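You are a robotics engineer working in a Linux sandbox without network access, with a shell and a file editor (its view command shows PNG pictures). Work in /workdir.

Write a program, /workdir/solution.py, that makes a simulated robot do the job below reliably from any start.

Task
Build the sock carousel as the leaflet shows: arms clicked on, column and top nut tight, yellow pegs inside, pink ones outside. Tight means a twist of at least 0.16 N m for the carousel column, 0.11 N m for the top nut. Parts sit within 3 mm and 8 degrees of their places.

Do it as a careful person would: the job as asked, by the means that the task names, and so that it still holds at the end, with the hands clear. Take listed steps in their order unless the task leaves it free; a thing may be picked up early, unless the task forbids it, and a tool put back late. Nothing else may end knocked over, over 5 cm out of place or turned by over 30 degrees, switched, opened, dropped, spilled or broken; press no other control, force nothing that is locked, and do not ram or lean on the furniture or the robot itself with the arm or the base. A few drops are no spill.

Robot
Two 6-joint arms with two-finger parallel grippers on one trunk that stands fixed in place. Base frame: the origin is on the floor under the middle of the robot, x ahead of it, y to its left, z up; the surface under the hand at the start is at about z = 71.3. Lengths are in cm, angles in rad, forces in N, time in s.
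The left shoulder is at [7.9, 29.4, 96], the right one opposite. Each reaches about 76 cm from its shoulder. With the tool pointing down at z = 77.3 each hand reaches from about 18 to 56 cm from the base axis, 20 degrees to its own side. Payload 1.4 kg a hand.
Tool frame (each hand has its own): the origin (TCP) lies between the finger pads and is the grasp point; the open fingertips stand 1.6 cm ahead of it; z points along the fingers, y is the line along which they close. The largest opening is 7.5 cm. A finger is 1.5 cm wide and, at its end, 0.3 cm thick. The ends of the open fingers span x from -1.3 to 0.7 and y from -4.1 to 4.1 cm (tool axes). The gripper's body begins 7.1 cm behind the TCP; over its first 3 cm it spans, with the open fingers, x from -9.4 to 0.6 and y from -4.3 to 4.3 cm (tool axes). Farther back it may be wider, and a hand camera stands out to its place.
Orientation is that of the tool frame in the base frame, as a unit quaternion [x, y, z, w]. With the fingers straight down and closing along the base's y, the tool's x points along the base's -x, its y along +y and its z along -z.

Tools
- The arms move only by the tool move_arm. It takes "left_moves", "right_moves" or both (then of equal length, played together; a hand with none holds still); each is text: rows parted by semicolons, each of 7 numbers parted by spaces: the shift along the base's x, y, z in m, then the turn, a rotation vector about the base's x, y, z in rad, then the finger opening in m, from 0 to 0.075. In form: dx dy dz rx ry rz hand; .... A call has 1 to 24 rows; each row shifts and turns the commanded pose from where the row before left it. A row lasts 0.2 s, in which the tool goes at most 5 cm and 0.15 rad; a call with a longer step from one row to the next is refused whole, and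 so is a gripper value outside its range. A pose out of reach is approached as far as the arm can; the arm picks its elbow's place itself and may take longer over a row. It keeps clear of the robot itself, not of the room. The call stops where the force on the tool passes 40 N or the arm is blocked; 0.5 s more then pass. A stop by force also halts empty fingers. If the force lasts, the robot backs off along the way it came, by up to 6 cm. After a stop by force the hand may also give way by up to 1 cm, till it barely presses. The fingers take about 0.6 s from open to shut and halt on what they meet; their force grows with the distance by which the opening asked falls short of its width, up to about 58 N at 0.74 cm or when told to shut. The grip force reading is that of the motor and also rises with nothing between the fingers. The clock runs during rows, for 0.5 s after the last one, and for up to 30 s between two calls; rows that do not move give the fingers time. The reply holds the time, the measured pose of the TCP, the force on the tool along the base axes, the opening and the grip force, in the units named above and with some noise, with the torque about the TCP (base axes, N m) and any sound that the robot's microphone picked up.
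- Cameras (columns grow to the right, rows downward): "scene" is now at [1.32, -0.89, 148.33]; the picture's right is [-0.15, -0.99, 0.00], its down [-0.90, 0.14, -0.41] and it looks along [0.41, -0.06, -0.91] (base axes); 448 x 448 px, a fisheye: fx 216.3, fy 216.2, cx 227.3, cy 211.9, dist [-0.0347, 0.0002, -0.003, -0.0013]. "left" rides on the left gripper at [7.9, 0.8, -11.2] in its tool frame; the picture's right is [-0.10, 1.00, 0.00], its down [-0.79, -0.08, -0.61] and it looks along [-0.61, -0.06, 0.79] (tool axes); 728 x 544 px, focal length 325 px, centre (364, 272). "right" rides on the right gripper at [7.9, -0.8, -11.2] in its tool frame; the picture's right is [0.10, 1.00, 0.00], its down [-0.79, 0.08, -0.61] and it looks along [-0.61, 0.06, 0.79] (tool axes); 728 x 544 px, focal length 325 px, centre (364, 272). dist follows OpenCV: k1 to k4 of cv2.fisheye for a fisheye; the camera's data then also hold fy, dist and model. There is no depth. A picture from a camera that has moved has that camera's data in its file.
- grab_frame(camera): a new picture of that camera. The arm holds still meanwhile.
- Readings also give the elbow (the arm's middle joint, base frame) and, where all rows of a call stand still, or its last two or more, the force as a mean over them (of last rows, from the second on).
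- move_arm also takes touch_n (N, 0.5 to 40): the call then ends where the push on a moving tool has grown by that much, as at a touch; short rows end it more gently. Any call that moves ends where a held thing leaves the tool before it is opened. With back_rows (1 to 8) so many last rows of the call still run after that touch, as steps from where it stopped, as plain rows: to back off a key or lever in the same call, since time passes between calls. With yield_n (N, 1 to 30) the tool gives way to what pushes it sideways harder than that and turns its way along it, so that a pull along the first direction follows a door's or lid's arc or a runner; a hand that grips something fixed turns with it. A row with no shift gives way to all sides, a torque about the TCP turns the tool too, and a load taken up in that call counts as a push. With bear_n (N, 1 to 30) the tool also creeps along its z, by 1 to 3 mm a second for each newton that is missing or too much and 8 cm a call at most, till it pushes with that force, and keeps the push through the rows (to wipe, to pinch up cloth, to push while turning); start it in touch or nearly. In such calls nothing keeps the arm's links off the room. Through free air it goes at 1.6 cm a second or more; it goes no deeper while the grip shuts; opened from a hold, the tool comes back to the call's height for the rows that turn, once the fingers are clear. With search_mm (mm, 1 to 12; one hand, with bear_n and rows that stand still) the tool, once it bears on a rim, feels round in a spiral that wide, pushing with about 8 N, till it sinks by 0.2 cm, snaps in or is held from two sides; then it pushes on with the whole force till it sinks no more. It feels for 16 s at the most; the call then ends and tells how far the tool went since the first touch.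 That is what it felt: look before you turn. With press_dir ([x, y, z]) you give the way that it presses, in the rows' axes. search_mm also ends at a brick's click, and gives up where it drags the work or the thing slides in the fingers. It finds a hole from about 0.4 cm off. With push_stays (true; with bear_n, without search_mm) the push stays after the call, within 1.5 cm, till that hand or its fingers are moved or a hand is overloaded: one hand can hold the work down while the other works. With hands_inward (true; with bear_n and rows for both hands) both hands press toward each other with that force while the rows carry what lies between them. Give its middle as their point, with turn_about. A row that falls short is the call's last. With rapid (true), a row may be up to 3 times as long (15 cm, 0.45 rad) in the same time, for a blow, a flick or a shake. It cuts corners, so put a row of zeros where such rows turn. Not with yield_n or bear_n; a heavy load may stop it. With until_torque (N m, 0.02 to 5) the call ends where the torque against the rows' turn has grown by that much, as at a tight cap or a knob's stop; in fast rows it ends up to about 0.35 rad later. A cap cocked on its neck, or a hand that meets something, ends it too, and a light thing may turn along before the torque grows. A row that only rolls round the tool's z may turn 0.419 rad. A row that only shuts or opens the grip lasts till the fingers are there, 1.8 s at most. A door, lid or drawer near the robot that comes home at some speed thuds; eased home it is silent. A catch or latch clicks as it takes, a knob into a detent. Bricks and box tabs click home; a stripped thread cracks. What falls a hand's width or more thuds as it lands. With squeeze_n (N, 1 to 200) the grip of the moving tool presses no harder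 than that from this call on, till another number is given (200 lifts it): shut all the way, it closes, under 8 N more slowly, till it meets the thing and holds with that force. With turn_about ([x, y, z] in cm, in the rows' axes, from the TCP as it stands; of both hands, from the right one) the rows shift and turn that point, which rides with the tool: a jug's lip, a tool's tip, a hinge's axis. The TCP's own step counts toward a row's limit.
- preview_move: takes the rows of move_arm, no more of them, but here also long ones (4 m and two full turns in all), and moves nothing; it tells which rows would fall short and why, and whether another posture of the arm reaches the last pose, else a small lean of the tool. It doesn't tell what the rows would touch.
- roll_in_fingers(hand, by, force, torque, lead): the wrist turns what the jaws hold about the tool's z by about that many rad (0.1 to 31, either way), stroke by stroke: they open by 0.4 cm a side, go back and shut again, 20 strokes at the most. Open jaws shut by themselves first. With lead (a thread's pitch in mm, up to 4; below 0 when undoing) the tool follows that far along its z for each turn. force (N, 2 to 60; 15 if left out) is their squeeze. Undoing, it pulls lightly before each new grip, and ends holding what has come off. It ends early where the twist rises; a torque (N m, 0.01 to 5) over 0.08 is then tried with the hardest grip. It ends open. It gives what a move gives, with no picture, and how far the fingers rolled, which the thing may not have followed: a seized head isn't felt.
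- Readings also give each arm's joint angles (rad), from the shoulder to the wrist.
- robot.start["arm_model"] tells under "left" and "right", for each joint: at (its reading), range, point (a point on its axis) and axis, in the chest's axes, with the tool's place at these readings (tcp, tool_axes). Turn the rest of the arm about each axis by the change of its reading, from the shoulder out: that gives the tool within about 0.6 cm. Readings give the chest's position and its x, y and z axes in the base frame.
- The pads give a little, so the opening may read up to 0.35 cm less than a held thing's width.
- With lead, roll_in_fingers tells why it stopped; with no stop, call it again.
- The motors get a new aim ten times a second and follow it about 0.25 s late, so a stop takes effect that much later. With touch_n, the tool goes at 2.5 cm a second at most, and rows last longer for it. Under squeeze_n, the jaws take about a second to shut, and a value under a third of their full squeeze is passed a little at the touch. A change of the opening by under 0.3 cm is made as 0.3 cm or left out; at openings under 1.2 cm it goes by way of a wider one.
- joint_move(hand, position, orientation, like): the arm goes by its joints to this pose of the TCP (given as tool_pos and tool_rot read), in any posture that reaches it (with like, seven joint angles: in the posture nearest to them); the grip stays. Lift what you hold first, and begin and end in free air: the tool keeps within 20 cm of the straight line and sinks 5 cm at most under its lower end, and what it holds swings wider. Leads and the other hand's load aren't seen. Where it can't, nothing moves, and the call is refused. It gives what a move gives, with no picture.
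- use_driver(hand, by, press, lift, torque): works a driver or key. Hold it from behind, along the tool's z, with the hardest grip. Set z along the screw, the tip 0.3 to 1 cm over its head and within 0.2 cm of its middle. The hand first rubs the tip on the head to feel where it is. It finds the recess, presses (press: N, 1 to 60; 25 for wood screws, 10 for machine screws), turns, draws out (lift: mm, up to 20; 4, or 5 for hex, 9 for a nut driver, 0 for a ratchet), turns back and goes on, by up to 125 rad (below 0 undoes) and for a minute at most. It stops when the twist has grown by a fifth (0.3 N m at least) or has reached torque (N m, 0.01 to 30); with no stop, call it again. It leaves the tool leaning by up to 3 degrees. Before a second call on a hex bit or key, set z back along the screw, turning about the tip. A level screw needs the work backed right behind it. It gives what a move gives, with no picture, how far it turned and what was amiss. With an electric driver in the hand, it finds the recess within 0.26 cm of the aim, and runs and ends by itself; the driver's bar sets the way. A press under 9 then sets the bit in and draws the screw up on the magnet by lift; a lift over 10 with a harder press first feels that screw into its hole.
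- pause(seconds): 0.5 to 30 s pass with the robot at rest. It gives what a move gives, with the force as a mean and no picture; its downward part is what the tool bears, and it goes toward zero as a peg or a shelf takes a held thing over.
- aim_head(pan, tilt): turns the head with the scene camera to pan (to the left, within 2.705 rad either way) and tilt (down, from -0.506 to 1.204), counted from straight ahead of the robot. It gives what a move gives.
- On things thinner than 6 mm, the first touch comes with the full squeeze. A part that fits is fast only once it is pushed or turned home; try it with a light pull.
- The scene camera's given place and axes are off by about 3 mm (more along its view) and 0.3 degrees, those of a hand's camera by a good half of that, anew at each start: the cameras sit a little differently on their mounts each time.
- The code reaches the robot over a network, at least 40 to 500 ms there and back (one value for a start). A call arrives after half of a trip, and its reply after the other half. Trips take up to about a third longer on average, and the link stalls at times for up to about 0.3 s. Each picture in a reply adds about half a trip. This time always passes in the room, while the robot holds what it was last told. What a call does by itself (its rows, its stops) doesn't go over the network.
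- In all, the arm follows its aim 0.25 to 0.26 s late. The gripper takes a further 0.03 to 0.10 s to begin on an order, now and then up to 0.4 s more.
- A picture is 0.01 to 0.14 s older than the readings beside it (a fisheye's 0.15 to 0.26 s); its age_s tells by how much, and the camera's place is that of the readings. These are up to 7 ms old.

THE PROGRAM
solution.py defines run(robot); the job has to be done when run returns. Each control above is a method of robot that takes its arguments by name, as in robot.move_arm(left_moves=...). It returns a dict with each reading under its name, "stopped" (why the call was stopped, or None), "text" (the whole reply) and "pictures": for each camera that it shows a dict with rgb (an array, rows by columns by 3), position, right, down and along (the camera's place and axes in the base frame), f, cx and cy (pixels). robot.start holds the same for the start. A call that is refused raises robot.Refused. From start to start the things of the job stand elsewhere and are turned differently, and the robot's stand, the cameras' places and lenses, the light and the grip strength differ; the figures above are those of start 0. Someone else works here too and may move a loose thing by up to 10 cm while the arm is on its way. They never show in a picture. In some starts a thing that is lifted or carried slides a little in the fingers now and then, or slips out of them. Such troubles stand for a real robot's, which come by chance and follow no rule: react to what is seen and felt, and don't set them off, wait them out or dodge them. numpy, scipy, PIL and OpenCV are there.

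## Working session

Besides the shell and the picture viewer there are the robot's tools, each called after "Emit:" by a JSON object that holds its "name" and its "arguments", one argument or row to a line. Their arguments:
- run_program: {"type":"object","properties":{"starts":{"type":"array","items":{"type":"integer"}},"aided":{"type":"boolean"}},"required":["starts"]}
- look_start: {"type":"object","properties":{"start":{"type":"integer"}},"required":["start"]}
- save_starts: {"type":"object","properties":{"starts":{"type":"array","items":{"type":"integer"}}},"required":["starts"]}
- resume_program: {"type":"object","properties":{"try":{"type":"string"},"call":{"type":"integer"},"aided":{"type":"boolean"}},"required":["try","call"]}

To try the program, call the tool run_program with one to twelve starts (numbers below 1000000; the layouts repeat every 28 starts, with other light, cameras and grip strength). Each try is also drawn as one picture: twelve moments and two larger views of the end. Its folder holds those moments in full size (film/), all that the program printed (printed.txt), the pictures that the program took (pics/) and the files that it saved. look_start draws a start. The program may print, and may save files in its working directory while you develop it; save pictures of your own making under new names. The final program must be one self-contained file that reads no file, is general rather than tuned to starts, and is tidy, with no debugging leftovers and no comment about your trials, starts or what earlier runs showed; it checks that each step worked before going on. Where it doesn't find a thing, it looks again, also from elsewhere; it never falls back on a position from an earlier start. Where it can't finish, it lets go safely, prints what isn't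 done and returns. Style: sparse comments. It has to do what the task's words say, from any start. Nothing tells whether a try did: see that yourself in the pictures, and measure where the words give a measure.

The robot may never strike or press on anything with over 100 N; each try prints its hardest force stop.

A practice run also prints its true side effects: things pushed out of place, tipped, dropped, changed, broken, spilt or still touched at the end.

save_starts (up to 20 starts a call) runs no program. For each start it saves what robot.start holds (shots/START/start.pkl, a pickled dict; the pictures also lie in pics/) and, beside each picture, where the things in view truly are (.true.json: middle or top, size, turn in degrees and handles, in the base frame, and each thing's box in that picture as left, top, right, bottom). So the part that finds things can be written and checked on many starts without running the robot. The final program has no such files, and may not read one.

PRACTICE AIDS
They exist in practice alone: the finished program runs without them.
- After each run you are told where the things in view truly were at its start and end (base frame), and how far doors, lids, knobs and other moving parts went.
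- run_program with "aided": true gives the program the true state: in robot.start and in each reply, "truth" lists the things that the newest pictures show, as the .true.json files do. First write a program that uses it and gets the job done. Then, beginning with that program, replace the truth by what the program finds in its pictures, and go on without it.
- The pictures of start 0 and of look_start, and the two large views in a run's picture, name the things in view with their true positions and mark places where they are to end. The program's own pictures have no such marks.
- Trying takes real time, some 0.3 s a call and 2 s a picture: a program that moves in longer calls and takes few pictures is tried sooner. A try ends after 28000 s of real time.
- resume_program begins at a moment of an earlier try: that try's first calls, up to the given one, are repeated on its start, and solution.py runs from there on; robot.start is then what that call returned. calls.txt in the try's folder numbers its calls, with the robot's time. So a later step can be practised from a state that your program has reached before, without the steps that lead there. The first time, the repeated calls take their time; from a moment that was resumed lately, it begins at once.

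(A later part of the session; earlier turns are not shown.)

```bash
cd /workdir && cat dev/src/g_job.py
```

```text
# ---------------------------------------------------------------- the job

def tool_pose(at, facing, tilt=0.0, roll=0.0):
    """Fingers down, leaning their tips by tilt toward the heading facing, and rolled about themselves."""
    return pose(at) @ about(Z, facing) @ about(Y, PI - tilt) @ about(Z, roll)


PARKED = np.array([-1.2, -0.15, 1.8, 1.49, 0, 0])


class Workplace:
    def __init__(self, robot):
        self.robot, self.random = robot, np.random.default_rng(1)
        self.hands = [Hand(robot, name) for name in ('left', 'right')]
        self.carousel, self.tight, self.doubt = None, set(), 0
        for hand in self.hands:
            hand.anchor()
            hand.swing(np.r_[hand.aim[0], PARKED[1:]], self.parking(hand))
        robot.aim_head(pan=-0.15, tilt=0.95)
        self.room = Room(self.overview())
        self.ground = Heights.ground(self.room, self.hands)
        self.map = Map(self.room, self.hands)

    def overview(self):
        plan = plan_view(self.robot.grab_frame(camera='scene')['pictures']['scene'])
        plan.view = View(None, None, None, plan.camera)
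        return plan

    def loose(self, kind):
        return kind.count - (self.carousel.count(kind) if self.carousel else 0)

    @staticmethod
    def parking(hand):
        return PARKED * [hand.side, 1, 1, 1, 1, 1]

    def heights(self, *without):
        bodies = [(BERTH if part.kind in PEGS.values() and part.upright and part.frame[2, 3] < TABLE + 0.3 else part.kind.shape,
                   part.frame) for part in self.map.parts if part not in without]
        return Heights(self.ground, bodies + (self.carousel.bodies() if self.carousel else []))

    @staticmethod
    def route(hand, goal, points, heights, margin):
        """Stops on a free way to goal: straight if it can be, else over higher or drawn-in postures."""
        def clear(a, b):
            path = hand.paced(a, b, 1.5)
            need = np.full(len(path), margin)
            need[:4], need[-4:] = min(margin, ends.get(id(a), margin)), min(margin, ends.get(id(b), margin))
            return (heights.arm_clearance(hand, path, points) >= np.maximum(need, MARGINS[0])).all()

        def above(joints):
            lifted = [hand.joints_for(shifted(hand.tool(joints), rise * Z)) for rise in (4, 9, 15)]
            raised = [joints - [0, bend, 0, 0, 0, 0] for bend in (0.15, 0.35)]
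            drawn = [np.r_[joints[0], lift, 1.55, 1.3, 0, joints[5]] for lift in (0.1, -0.3)]
            return [joints] + [stop for stop in lifted + raised + drawn if hand.leeway(stop) > 0.02 and clear(joints, stop)]
        start = hand.joints.copy()
        ends = {id(joints): float(heights.arm_clearance(hand, joints[None], points)[0]) for joints in (start, goal)}
        if clear(start, goal):
            return [goal]
        pairs = [(a, b) for b in above(goal) for a in above(start)]
        for a, b in sorted(pairs, key=lambda ab: length(ab[0] - start) + length(ab[0] - ab[1]) + length(ab[1] - goal)):
            if clear(a, b):
                return [stop for stop in (a, b) if stop is not start and stop is not goal] + [goal]
        return None

    @staticmethod
    def draw_clear(hand, points, heights):
        """Takes an arm that has no room, or a load from under the carousel's arms, out into the open."""
        steps = np.arange(1, 13)[:, None]
        ways = np.vstack([outward(yaws(16, 2 * PI)), 0 * Z])[:, None] * steps + np.minimum(steps, 2) * Z
        joints = hand.joints_for(shifted(hand.here, ways))
        costs = 1 + heights.crowding(arm_points(hand.links(np.nan_to_num(joints)), points))
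        costs = np.where(hand.leeway(joints) > -0.02, costs, np.inf).cumsum(1)
        costs[heights.arm_clearance(hand, joints, points) < 0.6] = np.inf
        way, step = np.unravel_index(costs.argmin(), costs.shape)
        if np.isfinite(costs[way, step]):
            hand.follow(joints[way, :step + 1])

    def park(self, hands):
        for hand in hands:
            if np.abs(hand.aim - self.parking(hand)).max() > 0.15:
                self.go(hand, self.parking(hand))
            hand.anchored = False

    def travel(self, hand, goal, opening=None):
        self.park([other for other in self.hands if other is not hand])
        self.go(hand, goal, opening)

    def go(self, hand, goal, opening=None):
        if not hand.anchored:
            hand.anchor()
        hand.leads, heights, points = hand.usual_leads, self.heights(), hand.points()
        if opening is not None:
            points = hand_points(min(opening, WIDE))
            swept = np.vstack([hand_points(width) for width in np.linspace(hand.width, min(opening, WIDE), 6)])
            for _ in range(3):
                if heights.clearance(carry(hand.here, swept)) < 0.6:
                    hand.lift(2.5)
        if not heights.arm_clearance(hand, hand.joints[None], points)[0]:
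            self.draw_clear(hand, points, heights)
        if hand.leeway(goal) < -0.02:
            raise Trouble('the %s arm does not reach so far' % hand.name)
        stops = next(filter(None, (self.route(hand, goal, points, heights, margin) for margin in (2.0, 1.0, 0.6))), None)
        if not stops:
            raise NoWay('no free way for the %s arm' % hand.name)
        if not hand.swing(*stops, opening=opening):
            raise Trouble('the %s arm was stopped: %s' % (hand.name, hand.reply['stopped']))

    def take_in(self, picture, slack):
        scene = picture.covered(self.carousel.pieces() if self.carousel else [], 0.2)
        blocks = detect(scene, self.room, slack, [BLOCK], [])
        known = [block for block in blocks if block.score > 0.7] or self.map.sure(BLOCK) * (slack < 1)
        behind = scene.covered([(BLOCK.shape, block.frame) for block in known], 0)
        kinds = [kind for kind in KINDS[:-1] if self.loose(kind)]
        strays = [kind for kind in kinds if slack < 1
                  and sum(part.merit > 0.75 and not part.perched for part in self.map.of(kind)) < self.loose(kind)]
        self.map.absorb(scene, detect(behind, self.room, slack, kinds, strays) + blocks, slack)
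        self.map.adjust()
        self.map.prune(self.loose)
        return scene

    def scan(self, hand):
        known = sum(view.arm is hand and len(view.notes) > 1 for view in self.map.views)
        return self.take_in(hand.look(), 1.0 if known < 2 else 0.6 if known < 5 else 0.25)

    def look_from(self, hand, joints):
        try:
            self.travel(hand, joints)
        except NoWay:
            return
        self.scan(hand)

    def viewpoints(self, hand, spots, weights, size):
        """Free postures that look toward these spots, and which of the spots each one shows."""
        rng = self.random
        aims = rng.choice(spots, size, p=weights / weights.sum()) + rng.normal(size=(size, 3)) * [4, 4, 0]
        tools = (tool_pose(aims, heading(aims - hand.shoulder[:3, 3]), rng.uniform(-0.15, 0.95, size))
                 @ about(X, rng.normal(0, 0.25, size)) @ about(Z, rng.uniform(-1.7, 1.7, size))
                 @ pose(np.outer(rng.uniform(11, 20, size), -Z)))
        joints = hand.joints_for(tools)
        joints = joints[(hand.leeway(joints) > 0.06) & (tools[:, 2, 3] > TABLE + 10)]
        joints = joints[self.heights().arm_clearance(hand, joints + [0, 0.06, 0, 0, 0, 0], hand_points(WIDE)) >= 2]
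        local = carry(inverse(hand.camera(joints, 0.0, hand.errors)), spots)
        across, down = (local[..., k] / np.maximum(local[..., 2], 0.1) for k in (0, 1))
        return joints, (np.abs(across) < 0.9) & (down > -0.7) & (down < -0.05) & (local[..., 2] < 33)

    def survey(self, hand, count):
        """Looks at the table from varied postures, chosen to show many parts and to tell the arm's errors apart."""
        looks = np.array([part.looks for part in self.map.parts], float)
        joints, shows = self.viewpoints(hand, np.array([part.middle for part in self.map.parts]), 1 + 0 * looks, 1500)
        trials = hand.errors + np.vstack([np.zeros(len(ERROR_SPREAD)), np.diag(ERROR_SPREAD) * 1e-3])
        cameras = hand.camera(joints[:, None], 0.0, trials)
        slopes = gap(cameras[:, 1:], cameras[:, :1]) * 1e3 * [1, 1, 1, 25, 25, 25] / 0.15
        slopes *= (np.minimum(shows.sum(1), 4)[:, None, None] / 4) ** 2
        known, chosen = np.eye(len(ERROR_SPREAD)), []
        for _ in range(count):
            gain = np.linalg.slogdet(np.eye(6) + np.swapaxes(slopes, 1, 2) @ np.linalg.inv(known) @ slopes)[1]
            best = np.argmax(gain + shows @ (1.5 / (1 + looks) ** 2))
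            known, looks = known + slopes[best] @ slopes[best].T, looks + shows[best]
            chosen.append(best)
        for step in range(count):
            best = min(chosen, key=lambda k: -shows[k].sum() if step < 2 else length(joints[k] - hand.aim))
            chosen.remove(best)
            self.look_from(hand, joints[best])

    def search(self, kind, count, looks):
        """Looks round the table until so many parts of this kind are known, first where the head sees their colour."""
        if len(self.map.sure(kind)) >= count:
            return True
        self.park(self.hands)
        plan = self.take_in(self.overview(), 0.3)
        plan = plan.covered([(part.kind.shape, part.frame) for part in self.map.parts if part.looks and part.merit > 0.5], 0.7)
        spots = box_points((10, -85, TABLE + 1), (85, 45, TABLE + 1), 2.5)
        spots = spots[self.room.holds(spots, 0.5)]
        colour = cv2.blur(np.float32(plan.masks[kind.colour] & plan.free & ~plan.draw(LEAFLET, self.room.leaflet)), (17, 17))
        weights = 0.004 + colour[plan.index(spots)]
        for hand in self.hands:
            weights += 0.03 * np.exp(-(length((spots - hand.last_held)[:, :2]) / 12) ** 2)
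        for part in self.map.of(kind):
            weights += 0.3 * (part not in self.map.sure(kind)) * np.exp(-(length((spots - part.middle)[:, :2]) / 3) ** 2)
        for _ in range(looks):
            options = [(hand, *view) for hand in self.hands for view in zip(*self.viewpoints(hand, spots, weights, 300))]
            hand, joints, shows = max(options, key=lambda option: option[2] @ weights)
            self.look_from(hand, joints)
            weights[shows] *= 0.35
            trace('search', kind.name, len(self.map.sure(kind)), count)
            if len(self.map.sure(kind)) >= count:
                return True
        return False

    @staticmethod
    def access(hand, frames, grips, heights, picking, rise=4.0):
        """For each grip, the cost of the best of these part poses (inf if none can be served), and that pose."""
        tools = (frames[:, None] @ grips.frames).reshape(-1, 4, 4)
        ways = -6 * tools[:, :3, 2] if picking else np.tile(rise * Z, (len(tools), 1))
        joints = hand.joints_for(shifted(tools[:, None], ways[:, None] * np.array([[0], [0.25], [0.6], [1]])))
        leeway = hand.leeway(joints).min(1).reshape(len(frames), -1)
        joints = joints.reshape(*leeway.shape, 4, 6)
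        guess = 0.04 / np.maximum(leeway, 1e-3) + 0.1 * (joints[..., 0, 4:] ** 2).sum(-1) + 0.1 / (joints[..., 2].min(-1) - 0.3) ** 2
        for failure in hand.failures:
            guess += 6 * np.exp(-(length(joints[..., 0, :] - failure) / 0.3) ** 2)
        guess[leeway < 0.015] = np.inf
        if picking or not grips.widths.any():
            guess += 2.5 * (heights.clearance(carry(tools, SIGHT_LINES)) == 0).reshape(guess.shape)
        costs = np.full(len(grips.widths), np.inf)
        chosen = np.zeros(len(costs), int)
        for k, opening in enumerate(grips.openings(1.8 if picking else 1.1)):
            points = hand_points(opening, pad_points(grips.widths[k]))
            order = np.argsort(guess[:, k])[:np.isfinite(guess[:, k]).sum()]
            order = order[heights.clearance(carry(tools.reshape(*leeway.shape, 4, 4)[order, k], points)) > 0]
            for batch in np.array_split(order, len(order) // 6 + 1):
                if len(batch) and guess[batch[0], k] + 0.15 < costs[k]:
                    room = heights.arm_clearance(hand, joints[batch, k], points).min(1)
                    total = np.where(room > 0, guess[batch, k] + 0.3 / (room + 0.05), np.inf)
                    if total.min() < costs[k]:
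                        costs[k], chosen[k] = total.min(), batch[total.argmin()]
        return costs, frames[chosen]

    def free_spots(self, heights, radius):
        """Places on the table with room round them, those in easy reach of both arms first."""
        room = cv2.distanceTransform(np.uint8(heights.top <= TABLE), cv2.DIST_L2, 5)[::5, ::5] * heights.STEP
        spots = np.c_[np.argwhere(room > -1) * 5 * heights.STEP + heights.CORNER, np.full(room.size, TABLE)]
        reach = np.array([length((spots - hand.shoulder[:3, 3])[:, :2]) for hand in self.hands])
        score = np.minimum(room.ravel(), radius + 4) - 0.2 * np.abs(reach.min(0) - 36) - 0.1 * reach.max(0)
        score -= 0.5 * np.maximum(0, 28 - spots[:, 0])
        score[(room.ravel() < radius + 0.5) | (reach.min(0) > 56) | ~self.room.holds(spots, radius + 1.5)] = -np.inf
        chosen = []
        while np.isfinite(score.max()) and len(chosen) < 14:
            chosen.append(spots[score.argmax()])
            score[length(spots - chosen[-1]) < 5] = -np.inf
        return chosen

    def stages(self, kind, source, heights):
        """Poses in which a part from source can be set down on the way: standing, or lying as it does."""
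        here = point(source, kind.shape.middle)
        rests = [rest for rest, _, _ in kind.rests if rest[2, 2] > 0.9 or abs(rest[2, :3] @ source[2, :3]) > 0.7]
        spots = self.free_spots(heights, 2.5) + [here] * bool(self.room.holds(here, 3))
        shape = cloud(kind.shape, 0.8)
        for spot in spots:
            for rest in rests:
                upright = rest[2, 2] > 0.9
                for yaw in yaws(1 if upright and kind in (COLUMN, HUB, NUT) else 12, 2 * PI)[:6 if upright and kind.fold == 2 else 12]:
                    frame = lying_at(kind, rest, yaw, spot)
                    points = carry(frame, shape)
                    if heights.clearance(points + 0.2 * Z) >= 1 and self.room.holds(points, 1.5).all():
                        yield frame

    def pick_costs(self, hand, part, grips, heights):
        """Like access; a peg or a lying column may also be gripped askew, since the pads turn it true."""
        sources, levels = variants(part.kind, part.frame), np.round(point(grips.frames, 0.9 * Z)[:, 2]) * (not part.upright)
        costs, chosen = self.access(hand, sources, grips, heights, True)
        fees = (1.3, 3.5, 7, 9)[:4 if grips is PEG_CARRIES else 2]
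        fees = fees if part.kind in PEGS.values() else (5, 7) * (part.kind is COLUMN and not part.upright)
        for (turn, fee), level in product(zip((0.3, 0.5, 0.65, 0.8), fees), set(levels[grips.widths < 5])):
            if (costs + grips.costs).min() > fee + 1:
                rows, pivot = np.flatnonzero((levels == level) & (grips.widths < 5)), point(part.frame, level * Z)
                frames = np.vstack([pose(pivot, side * turn * Z) @ pose(-pivot) @ sources for side in (-1, 1)])
                askew, turned = self.access(hand, frames, grips[rows], heights, True)
                better = askew + fee < costs[rows]
                costs[rows[better]], chosen[rows[better]] = askew[better] + fee, turned[better]
        return costs, chosen

    def direct(self, part, ends, heights):
        """The moves that take a part straight to one of the ends, which are moves without a source."""
        for hand in self.hands:
            own = [end for end in ends if end.hand is hand]
            if own:
                grips = sum((end.grip for end in own[1:]), own[0].grip)
                for end, cost, source in zip(own, *self.pick_costs(hand, part, grips, heights)):
                    if np.isfinite(cost):
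                        yield replace(end, cost=end.cost + cost, part=part, source=source)

    def holds_on(self, part, heights):
        """For each hand, the best grips that it can take on a part where it lies, with their costs and sources."""
        grips = PEG_CARRIES if part.kind in PEGS.values() and part.upright else CARRIES[part.kind]
        for hand in self.hands:
            costs, sources = self.pick_costs(hand, part, grips, heights)
            order = np.argsort(costs + grips.costs)[:min(10, np.isfinite(costs).sum())]
            if len(order):
                yield hand, grips[order], (costs + grips.costs)[order], sources[order]

    def detours(self, part, onward):
        """Moves that set a part down elsewhere; onward gives the cost of going on from a pose."""
        kind, heights = part.kind, self.heights(part)
        holds = list(self.holds_on(part, heights))
        stages = list(self.stages(kind, part.frame, heights)) if holds else []
        moves, fee = [], DETOUR - 0.3 + 3 * (kind in PEGS.values())
        for index in self.random.permutation(len(stages))[:150]:
            options = []
            for hand, grips, costs, sources in holds:
                down, targets = self.access(hand, variants(kind, stages[index]), grips, heights, False)
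                k = np.argmin(costs + 2 * down)
                options.append(Move(fee + costs[k] + 2 * down[k], part, hand, grips[[k]], sources[k], targets[k]))
            move = min(options, key=lambda option: option.cost)
            if np.isfinite(move.cost):
                moves.append(replace(move, cost=move.cost + onward(move.target)))
            if sum(move.cost < FAR for move in moves) >= 10:
                break
        return moves

    def remoteness(self, place):
        return abs(min(length((place - hand.shoulder[:3, 3])[:2]) for hand in self.hands) - 42)

    def drags(self, part, heights):
        """Moves that slide a part over the table with the shut fingertips; a peg is laid down by that."""
        if part.kind not in HANDLES or part.perched:
            return
        body, points = carry(part.frame, cloud(part.kind.shape, 0.8)) + 0.2 * Z, hand_points(0)
        ways = outward(yaws(18, 2 * PI))[:, None] * np.arange(1, 13)[:, None]
        swept = body + ways[:, :, None]
        free = (heights.clearance(swept) >= np.minimum(0.1 * np.arange(1, 13), 0.6)) & self.room.holds(swept, 0).all(-1)
        for hand, handle in product(self.hands, HANDLES[part.kind]):
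            grips, spots = handle.grips, carry(part.frame, handle.spots)
            for spot in spots[(spots[:, 2] > part.middle[2] + 0.2 * (not part.upright)) & (handle.upright == part.upright)]:
                behind = ways[:, 0] @ unit((part.middle - spot) * (X + Y))
                rows = np.flatnonzero(free[:, 2] & (behind > (0.85 if handle.hooks else -2)))
                if not len(rows) or length((spot - hand.shoulder[:3, 3])[:2]) > 79:
                    continue
                costs, sources = self.access(hand, pose(spot) @ about(Z, yaws(24, 2 * PI)), grips, heights, False)
                for k in np.argsort(costs + grips.costs)[:min(2, np.isfinite(costs).sum())]:
                    joints = hand.joints_for(shifted(sources[k] @ grips.frames[k], ways[rows] - 0.4 * handle.hooks * Z))
                    room = np.minimum.accumulate(heights.arm_clearance(hand, joints, points) * free[rows], 1)
                    for row, step in np.argwhere(room > 0):
                        if step + 1 in handle.spans:
                            cost = handle.cost + costs[k] + grips.costs[k] + 0.3 / (room[row, step] + 0.05)
                            cost += (1 - handle.share) * (3 - behind[rows[row]] + self.random.random())
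                            target = shifted(sources[k], ways[rows[row], step])
                            yield Move(cost, part, hand, grips[[k]], sources[k], target, handle=handle)

    def shifts(self, part, onward):
        """The most promising drags, with the cost of going on."""
        best = {}
        for move in sorted(self.drags(part, self.heights(part)), key=lambda option: -option.cost):
            best[tuple(np.round(move.way, 1))] = move
        moves = sorted(best.values(), key=lambda move: move.cost + 0.3 * self.remoteness(part.middle + move.way))
        return [replace(move, cost=move.cost + onward(shifted(part.frame, move.way))) for move in moves[:24]]

    def outlook(self, part):
        """A function that tells how hard the part is to grip in a pose, once all is gone but the finished carousel."""
        heights = Heights(self.ground, [(ENVELOPE, self.carousel.frame)] + [(BLOCK.shape, block.frame) for block in self.map.of(BLOCK)])
        return lambda frame: min((costs[0] for _, _, costs, _ in self.holds_on(replace(part, frame=frame), heights)), default=FAR)

    def clearings(self, part):
        """Moves that take a neighbour out of the way of a part that no hand can get at."""
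        def is_free(*gone):
            heights = self.heights(part, *gone)
            return any(self.holds_on(part, heights)) or any(
                self.remoteness(part.middle + move.way) < self.remoteness(part.middle) - 2 for move in self.drags(part, heights))
        blockers = [other for other in self.map.parts if other is not part and other.kind in GRIPS
                    and length(other.middle - part.middle) < 24]
        if not is_free(*blockers):
            return []
        for other in sorted(blockers, key=lambda other: -length(other.middle - part.middle)):
            if is_free(*(rest for rest in blockers if rest is not other)):
                blockers.remove(other)
        moves = []
        for other in blockers:
            outlook = self.outlook(other)
            moves += self.detours(other, lambda frame: outlook(frame) + max(0, 22 - length(frame[:3, 3] - part.middle)))
        return moves


DETOUR, SPIN, FAR = 2.0, 1.2, 30.0
BERTH = Shape().solid(*rounded_box((1.4, 1.1, 1.0), 0.6, PEG_TOP - 0.65))
ENVELOPE = Shape().solid(ring(11.3, 0), ring(11.3, 15))
```

```bash
cd /workdir && cat dev/src/e_space.py; cat dev/xlib.py | head -80
```

```text
# ---------------------------------------------------------------- free space

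def skin(solid, sides, spacing):
    """Points over the side faces of a lofted solid."""
    levels, points = solid.reshape(-1, sides, 3), []
    for low, high in zip(levels, levels[1:]):
        for outline in np.linspace(low, high, int(np.ceil(abs(high[0, 2] - low[0, 2]) / spacing)) + 1):
            for a, b in zip(outline, np.roll(outline, -1, 0)):
                points.append(np.linspace(a, b, int(np.ceil(length(b - a) / spacing)), endpoint=False))
    points = np.vstack(points)
    return points[np.unique(np.round(points / (0.4 * spacing)), axis=0, return_index=True)[1]]


def cloud(shape, spacing):
    return np.vstack([skin(solid, (solid[:, 2] == solid[0, 2]).sum(), spacing) for solid in shape.solids])


def box_points(low, high, spacing):
    ticks = [np.linspace(a, b, int(np.ceil((b - a) / spacing)) + 1) for a, b in zip(low, high)]
    points = np.stack(np.meshgrid(*ticks), -1).reshape(-1, 3)
    return points[((points == low) | (points == high)).any(1)]


FINGER_POINTS = {side: np.vstack([skin(solid, 4, spacing) for solid, spacing in zip(finger.solids, (0.6, 0.8, 1.1, 1.6))])
                 for side, finger in FINGERS.items()}
BODY_POINTS = np.vstack([box_points((-10.3, -5, -8.6), (0.6, 5, -5.9), 1.7),
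                         carry(pose([8.6, 0, -12], -0.66 * Y), box_points((-1.25, -2.1, -1.25), (1.25, 2.1, 1.25), 1.4)),
                         np.linspace((-1, 0, -13), (7, 0, -12), 6),
                         *[ring(3.2, z, 8) - 4.4 * X for z in (-11, -14, -17)]])
MOTOR_POINTS = box_points((-10.5, -3.2, -4.5), (3.2, 3.2, 2.3), 3.5)
GUARDED_POINTS = np.vstack([(9.6, 0, -11.5), *(np.linspace((0.2, 3.9 * side, 1.3), (x, 6 * side, -6.3), 4)
                                               for side in (-1, 1) for x in (0.3, -8.9))])
SIGHT_LINES = np.linspace([(7.9, 0, -17), (7.9, 0, -13.6)], (1.5, 0, -2), 14).reshape(-1, 3)
BALL = 4 * np.array([X, -X, Y, -Y, -Z])
WIDE = 7.5
TRUNK = np.array([16.2, 43.5, 86.5])
CHEST = Shape().solid(oblong(15.6, 42, 0), oblong(15.6, 42, 85.3))
MARGINS = (0.1, 0.3, 0.6, 1.0, 2.0)


def hand_points(opening, *more):
    return np.vstack([points + side * opening / 2 * Y for side, points in FINGER_POINTS.items()] + [BODY_POINTS, *more])


def pad_points(opening):
    return np.vstack([points[points[:, 1] == 0][::2] + side * opening / 2 * Y for side, points in FINGER_POINTS.items()])


def arm_points(links, points):
    limbs = [carry(links[3], BALL)] + [point(links[2], share * FOREARM * Z)[..., None, :] + BALL for share in (0.4, 0.7)]
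    return np.concatenate([carry(links[-1], points), carry(links[4], MOTOR_POINTS)] + limbs, -2)


class Heights:
    """The height of whatever stands on each spot, widened by each of MARGINS."""
    STEP, CORNER, SIZE = 0.2, np.array([-20.0, -95.0]), (600, 900)

    def __init__(self, ground, bodies=()):
        self.top = ground.copy()
        for shape, frame in bodies:
            for solid in shape.solids:
                points = carry(frame, solid)
                cells = (points[:, :2] - self.CORNER) / self.STEP
                low = np.floor(cells.min(0)).astype(int).clip(0, np.array(self.SIZE) - 1)
                patch = self.top[low[0]:int(cells[:, 0].max()) + 2, low[1]:int(cells[:, 1].max()) + 2]
                mask = np.zeros(patch.shape, np.uint8)
                if mask.size:
                    cv2.fillConvexPoly(mask, cv2.convexHull(np.int32((cells - low)[:, ::-1] * 16)), 1, cv2.LINE_8, 4)
                    patch[mask > 0] = np.maximum(patch[mask > 0], points[:, 2].max())
        self.layers = np.array([cv2.dilate(self.top, cv2.getStructuringElement(
            cv2.MORPH_ELLIPSE, (2 * int(margin / self.STEP + 0.1) + 1,) * 2)) for margin in MARGINS])

    @classmethod
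    def ground(cls, room, arms):
        spots = np.dstack(np.meshgrid(*map(np.arange, cls.SIZE), indexing='ij')) * cls.STEP + cls.CORNER
        table, sheet = ((spots - frame[:2, 3]) @ frame[:2, :2] for frame in (room.table, room.leaflet))
        top = np.where((table[..., 0] < room.low[0] - 8) | (table[..., 1] > room.high[1] + 2), TABLE + 5, TABLE)
        leaning = (sheet[..., 0] > -0.4) & (sheet[..., 1] > -LEAFLET_HALF - 0.5)
        slope = TABLE + np.minimum(0.7 + LEAFLET_TOP / LEAFLET_DEPTH * sheet[..., 0], 30)
        top[leaning] = np.maximum(top, slope)[leaning]
        top[(table[..., 0] > room.high[0] - 0.5) | (table[..., 1] < room.low[1] + 0.5)] = 250
        top[(np.abs(spots) < TRUNK[:2]).all(-1)] = TRUNK[2]
        for arm in arms:
            top[length(spots - arm.shoulder[:2, 3]) < 6] = 100
        top[length(spots) < 8.5] = 250
        return np.float32(top)

    def free(self, points):
        """For each of MARGINS, which of the points keep clear by it."""
        cells = np.round((points[..., :2] - self.CORNER) / self.STEP).astype(int).clip(0, np.array(self.SIZE) - 1)
        index = cells[..., 0] * self.SIZE[1] + cells[..., 1]
        for margin, layer in zip(MARGINS, self.layers):
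            top = layer.ravel()[index]
            yield margin, points[..., 2] > top + np.where(top > TABLE, margin, min(margin, 0.1))

    def clearance(self, points):
        """The largest of MARGINS by which a set of points keeps clear, or 0; over the last two axes."""
        return np.max([margin * free.all(-1) for margin, free in self.free(points)], 0)

    def crowding(self, points):
        return sum((~free).sum(-1) / margin for margin, free in self.free(points))

    def arm_clearance(self, arm, joints, points):
        """Like clearance, for a whole arm. The robot also refuses poses that meet its trunk by its own reckoning."""
        links, allowed = arm.links(np.nan_to_num(joints)), arm.leeway(joints) > 0
        if (links[-1][..., 0, 3] < 34).any():
            allowed &= (np.abs(carry(arm.read_tool(np.nan_to_num(joints)), GUARDED_POINTS)) > TRUNK + [1, 1, 0.5]).any(-1).all(-1)
        return self.clearance(arm_points(links, points)) * allowed


# ---------------------------------------------------------------- ways to hold a part

@dataclass
class Grips:
    """Tool poses in a part's frame, with the width held and the lean away from straight above."""
    frames: np.ndarray
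    widths: np.ndarray
    leans: np.ndarray
    costs: np.ndarray

    def __getitem__(self, index):
        return Grips(self.frames[index], self.widths[index], self.leans[index], self.costs[index])

    def __add__(self, other):
        return Grips(*map(np.concatenate, zip(vars(self).values(), vars(other).values())))

    def leaning(self, least, most):
        return self[np.abs(np.degrees(self.leans) - (least + most) / 2) < (most - least) / 2 + 0.5]

    def openings(self, play):
        return np.minimum(self.widths + play * (self.widths > 0), WIDE)


def pinches(place, width, leans, floor=-9.0, pad=(-0.2, 0, 0.7), turn=0.0, cost=0.0):
    """Grips that put a spot of the pads on place; the fingertips stay above floor."""
    leans = np.radians(leans)
    frames = pose(place, turn * Z) @ about(Y, PI - leans) @ pose(-np.array(pad))
    frames[:, 2, 3] += np.maximum(0, floor - carry(frames, FINGERS[1].solids[0])[..., 2].min(1))
    return Grips(frames, np.full(len(leans), width), leans, cost + 0.5 * leans ** 2)


def touches(leans, rolls):
    """Grips that put the lowest spot of the shut fingertips on the origin."""
    leans, rolls = np.radians(list(product(leans, rolls))).T
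    frames = about(Y, PI - leans) @ about(Z, rolls)
    tips = carry(frames, oblong(0.57, 0.3, 1.6, -0.13))
    share = np.exp(-20 * tips[..., 2:])
    frames[:, :3, 3] = -(share * tips).sum(1) / share.sum(1)
    return Grips(frames, 0 * leans, leans, 0.5 * leans ** 2)


def lying_pinches(leans, turn, z=4.65, widths=(1.98, 1.38), cost=0.0):
    """Fingertip grips on a peg that lies on either of its sides; with no turn they point toward its tip."""
    grips = []
    for (rest, _, _), width in zip(PEG_RESTS[1:], widths):
        frame = shifted(lying_at(PEGS['pink'], rest, 0, np.zeros(3)), -TABLE * Z)
        grips.append(pinches(point(frame, z * Z) * (X + Y), width, leans, 0.2, TIPS, heading(-frame[:3, 2]) + turn, cost))
        grips[-1].frames = inverse(frame) @ grips[-1].frames
    return grips[0] + grips[1]


def variants(kind, frame):
    """The poses that are the same to a gripper."""
    return frame @ about(Z, yaws(1 if kind is ARM else 2 if kind in PEGS.values() else 36, 2 * PI))


FLAT_LEANS = [-30, -15, 0, 10, 20, 30, 40, 46, 52, 57]
PEG_LEANS = [-30, -15, 0, 10, 20, 30, 40, 50, 60]
SIDE_LEANS = [side * lean for side in (-1, 1) for lean in (30, 40, 50, 60, 68, 75, 90, 102, 115, 130)]
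CROSS_LEANS = [side * lean for side in (-1, 1) for lean in (50, 70, 90, 110, 130)]
TIPS = (-0.1, 0, 1.2)
PEG_GRIPS = (pinches((0, 0, 4.8), 1.38, PEG_LEANS, PEG_NECK + 0.35)
             + pinches((0, 0, 4.8), 1.98, PEG_LEANS, PEG_NECK + 0.35, turn=PI / 2, cost=2.5))
PEG_GRIPS.costs += np.minimum(4 * (PEG_GRIPS.leans - 0.25) ** 2, 2.5)
COLUMN_GRIPS = pinches((0, 0, 7.0), 2.85, [0], pad=(0, 0, 0.8)) + pinches((0, 0, 5.5), 2.85, SIDE_LEANS, pad=(-0.4, 0, 0.6))
HUB_GRIPS, NUT_GRIPS = pinches((0, 0, 0.5), 5.8, FLAT_LEANS, 0.2), pinches((0, 0, 1.0), 2.85, FLAT_LEANS, 0.5)
ARM_GRIPS = pinches((PIN_HOLE + 0.2, 0, 0.5), 1.8, FLAT_LEANS, 0.2)
REVERSE_GRIPS = pinches((PIN_HOLE + 0.8, 0, 0.5), 1.8, FLAT_LEANS, 0.2, turn=PI, cost=0.9)
RAISING = lying_pinches([-32, -27], PI) + lying_pinches([42, 47, 52, 57], 0, cost=5)
# grips for fitting a part: the camera sees both the part and its slot
GRIPS = {COLUMN: COLUMN_GRIPS.leaning(0, 90), HUB: HUB_GRIPS.leaning(0, 57), NUT: NUT_GRIPS.leaning(0, 57),
         ARM: ARM_GRIPS.leaning(-30, 52) + REVERSE_GRIPS.leaning(0, 52),
         **dict.fromkeys(PEGS.values(), PEG_GRIPS.leaning(-15, 60) + lying_pinches([-32, -27], PI, cost=3))}
# grips for moving a part about on the table
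CARRIES = {COLUMN: sum((pinches((0, 0, z), 2.85, CROSS_LEANS, pad=TIPS, cost=0.7) for z in (2.2, 4.5, 6.8)), COLUMN_GRIPS),
           HUB: HUB_GRIPS + pinches((-0.45, 0, 0.7), 5.75, FLAT_LEANS[-4:], 0.2, TIPS, cost=0.7),
           NUT: NUT_GRIPS + pinches((-0.3, 0, 1.5), 2.75, FLAT_LEANS[-6:] + [62], 0.5, TIPS, cost=0.7),
           ARM: sum([pinches((x, 0, 0.5), 1.8, FLAT_LEANS[1::2], 0.2, turn=turn) for x in (-1.5, 1, 3.8) for turn in (0, PI)]
                    + [pinches((4.3 * side, 0, 0.6), 1.8, FLAT_LEANS[-4:], 0.2, TIPS, PI * (side > 0), 0.7) for side in (-1, 1)],
                    ARM_GRIPS + REVERSE_GRIPS),
           **dict.fromkeys(PEGS.values(), RAISING + lying_pinches([0, 25], 0) + lying_pinches([0, 25, 47, 57], PI)
                           + lying_pinches([0, 20, 35, 47, 57], PI / 2, PEG_TOP / 2, (PEG_TOP, PEG_TOP), 3))}
PEG_CARRIES = sum((pinches((0, 0, 4.95), width, [59, 63, 66], PEG_NECK, TIPS, turn, 1 + turn / 2)
                   for width, turn in ((1.38, 0), (1.98, PI / 2))), replace(PEG_GRIPS, costs=0.3 * PEG_GRIPS.costs))
# how a standing peg comes to rest between the pads: its turn and its width there
PEG_HOLDS = [(0, 1.38), (PI / 2, 1.98), (1, 2.3), (-1, 2.3)]
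TOUCHES = touches([0], [0]) + touches([15, 30, 40, 46, 52], [0, -60, 60])
LONG_TOUCHES = TOUCHES + touches([46, 52, 57], [-90, 90])
FLAT_TOUCHES = LONG_TOUCHES + touches([65, 72, 79], [-90, -60, 60, 90])
STRADDLES = pinches((2, 0, 0.2), 2.4, [-15, 0, 15, 30, 45]) + pinches((2, 0, 0.2), 2.4, [-15, 0, 15, 30, 45], turn=PI)


@dataclass
class Handle:
    """Where and how the shut fingertips drag a part, by how much at most, and the share of their way that it follows."""
    spots: np.ndarray
    grips: Grips
    spans: tuple
    share: float = 1.0
    push: float = 2.5
    hooks: bool = False
    cost: float = 3.0
    upright: bool = True


HANDLES = {HUB: [Handle(np.array([HUB_TOP * Z]), TOUCHES, (3, 6, 9, 12)), Handle(ring(0.9, HUB_TOP + 0.3, 6), LONG_TOUCHES, (3,), 0.6)],
           NUT: [Handle(ring(2.0, NUT_TOP - 0.4, 12), LONG_TOUCHES, (3, 6), push=0.8, hooks=True),
                 Handle(ring(0.7, NUT_TOP, 8), LONG_TOUCHES, (3,), 0.4)],
           ARM: [Handle(np.array([(0, 2.4, 0.55), (0, -2.4, 0.55), (6.4, 0, 0.55), (-6.4, 0, 0.55)]), LONG_TOUCHES, (4, 7, 10),
                        push=0.8, hooks=True),
                 Handle(np.outer(list(PEG_HOLES.values()), X) + ARM_TOP * Z, TOUCHES, (3, 6), cost=6)],
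           **dict.fromkeys(PEGS.values(), [Handle(np.array([PEG_TOP * Z]), FLAT_TOUCHES, (6,), push=1.5, cost=15),
                                           Handle(ring(0.5, 3, 4), FLAT_TOUCHES, (3,), 0.6, 1.5, cost=8, upright=False)])}


@dataclass
class Move:
    """Carrying a part with one grip from source to target; index is its slot, unless it is only set down again."""
    cost: float
    part: Part
    hand: 'Hand'
    grip: Grips
    source: np.ndarray
    target: np.ndarray
    index: int = None
    spin: float = 0.0
    handle: Handle = None

    @property
    def way(self):
        return self.handle.share * (self.target - self.source)[:3, 3]

    def settled(self, width):
        """This move, after the pads have turned a standing peg so that it shows this width."""
        planned, askew = heading(self.grip.frames[0, :3, 1]) - PI / 2, gap(self.source, self.part.frame)[5]
        turn, width = min(PEG_HOLDS, key=lambda hold: abs(hold[1] - 0.08 - width) + 0.05 * abs(wrap(hold[0] - planned - askew, PI)))
        back = about(Z, wrap(planned - turn, PI))
        grip = replace(self.grip, frames=inverse(back) @ self.grip.frames, widths=np.array([width]))
        return replace(self, grip=grip, source=self.source @ back, target=self.target @ back)


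def log(*a):
    if QUIET: print(*a,file=open('trace.txt','a'))
    else: print(*a)
QUIET=True
def tr(robot,*words): return [(x['centre'],x['yaw'],x['tilt'],x['foot_top_z'][0]) for w in words for x in true_things(robot,w) if 'thumb' not in x['name']]
def near(robot,word,p,r=4): return [(x['centre'],x['yaw'],x['tilt'],x['foot_top_z'][0]) for x in true_things(robot,word) if length(np.array(x['centre'])[:2]-p[:2])<r and x['centre'][2]>p[2]-5]
def trace(*a):
    W=WORK[0]
    log('[%d]'%W.robot.n if W else '',*['%.2f'%x if isinstance(x,float) else x for x in a])
def say(h,tag,word=None):
    r=h.reply; t=r['text']; extra=[l for l in t.split('\n') if not l.startswith(('left','right','time','chest','head'))]
    print('[%d] %s t=%.0f'%(h.robot.n,tag,r['time_s']),h.here[:3,3],'lag',np.round((h.joints-h.aim)*100,1),'w %.2f F'%h.width,h.force,'T',h.torque,'|',' '.join(extra)[:200],near(h.robot,word,h.here[:3,3]) if word else '')
def boot(robot,path):
    import re
    robot=Logged(robot,int(re.findall(r'(\d+)\.pkl',path)[0])); W=load_state(path,robot); WORK[0]=W
    for h in W.hands:
        if not hasattr(h,'gears'): h.gears=np.tanh((h.aim-h.reading)/0.003); h.heard=''
    for v in W.map.views:
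        if not hasattr(v,'gears'): v.gears=None if v.lag is None else np.tanh(v.lag/0.003); W.map.old=True
    if W.map.__dict__.pop('old',0): W.map.adjust()
    W.__dict__.setdefault('tight',{COLUMN}); W.doubt=0
    if W.carousel: W.carousel.__dict__.setdefault('lost',False)
    for h in W.hands: h.__dict__.setdefault('failures',[]); h.__dict__.setdefault('last_held',np.full(3,-100.)); h.__dict__.setdefault('usual_leads',np.array([-FRICTION,FRICTION]))
    if W.carousel: W.carousel.__dict__.setdefault('skews',np.zeros(4)); W.carousel.__dict__.setdefault('unchecked',[]); W.carousel.update()
    if hasattr(W.room,'frame'):
        L=pickle.load(open(path.rsplit('/',1)[0]+'/log.pkl','rb')); p=[e['r']['pictures']['scene'] for e in L['log'] if e['kw'].get('camera')=='scene'][0]
        W.room=W.map.room=Room(plan_view(dict(p,rgb=cv2.imdecode(p['rgb'],1)))); W.ground=Heights.ground(W.room,W.hands)
    W.ground=Heights.ground(W.room,W.hands)
    return robot,W
def checkpoint(W,loud=True):
    dump_state(W,'state_%d.pkl'%W.robot.n); log('== state %d t=%.0f cpu=%.0f'%(W.robot.n,max(h.reply['time_s'] for h in W.hands),time.process_time()),[(k.name,i) for k,i in W.carousel.filled][-1:])
def report(W,robot=None):
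    for q in W.map.parts: print('  %-11s'%q.kind.name,q.middle,'%.0f'%(heading(q.frame[:3,0 if q.upright else 2])*57.3),q.upright,q.looks,'%.2f'%q.merit)
def overlay(p,items,box=(164,30,564,400),sc=2):
    x0,y0,x1,y1=box
    im=cv2.resize(np.uint8(p.rgb[y0:y1,x0:x1,::-1]),None,fx=sc,fy=sc,interpolation=cv2.INTER_CUBIC); im=np.uint8(255*(im/255.)**0.7)
    for shape,frame,col in items:
        eye=point(inverse(frame),p.eye); pts,_,_=shape.edges(eye,3*length(eye-shape.middle)/p.focal); pts=carry(frame,pts); pts=pts[p.shows(pts,shape)]
        for u in (p.project(pts)-[x0,y0]+0.5)*sc-0.5: cv2.circle(im,(int(u[0]*16),int(u[1]*16)),12,col,-1,cv2.LINE_AA,4)
    return im
def debug(hand,p,held=None,slot=None):
    W=WORK[0]; n=hand.robot.n; C=W.carousel; b,c=LAST[:2]; arm=LAST[2] if len(LAST)>2 else None
    im=overlay(p,([(hand.load.kind.shape,held,(0,0,255))] if held is not None else [])+[(C.stem,b.frame,(0,255,255))]+([(ARM.shape,arm.frame,(0,255,0))] if arm else [(C.rotor,c.frame,(0,255,0))] if c else []))
    m=' '.join('%.2f/%d'%(x.met,x.count) for x in (b,c,arm) if x)
    cv2.putText(im,'%d %s'%(n,m),(5,25),0,0.8,(255,255,0),2); cv2.imwrite('ov_%04d.jpg'%n,im)
    extra=''
    if held is not None and hand.load.kind is ARM:
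        hub=tr(hand.robot,'hub'); me=sorted(true_things(hand.robot,'carousel arm'),key=lambda x:length(np.array(x['centre'])-held[:3,3]))[:1]
        if hub and me: extra='SKEW seen %.1f true %.0f'%(-gap(slot,held)[5]*57.3,wrap(me[0]['yaw']-hub[0][1],90))
    if held is not None:
        kind=hand.load.kind; mid=point(held,kind.shape.middle); T=hand.robot.truth or []
        ref,word=(point(arm.frame,ARM.shape.middle),'carousel arm') if arm else (point(c.frame,HUB.shape.middle),'hub') if kind is ARM else (point(b.frame,FOOT.shape.middle),'foot')
        near1=lambda w,p:min([np.array(x['centre']) for x in T if w in x['name'] and 'block' not in x['name']]+[np.full(3,999.)],key=lambda q:length(q-p))
        sight=unit(point(held,FITTINGS[kind].lip)-p.eye); true=near1(kind.name.split()[-1],mid)-near1(word,ref); e=mid-ref-true; e0=point(hand.here@hand.load.taken,kind.shape.middle)-ref-true
        extra+=' ERR %s lean %.0f along %.2f prior %.2f lat %.2f'%(kind.name.split()[0],hand.load.move.grip.leans[0]*57.3,e@sight,e0@sight,length(e-e@sight*sight))
    log('   [%d] met'%n,m,'dz %.2f'%(b.frame[2,3]-74),'spun',C.spun[:3,3],np.round(angles(C.spun[:3,:3])*57.3,1),[t[1:3] for t in tr(hand.robot,'hub')],extra)
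WORK=[None]
```

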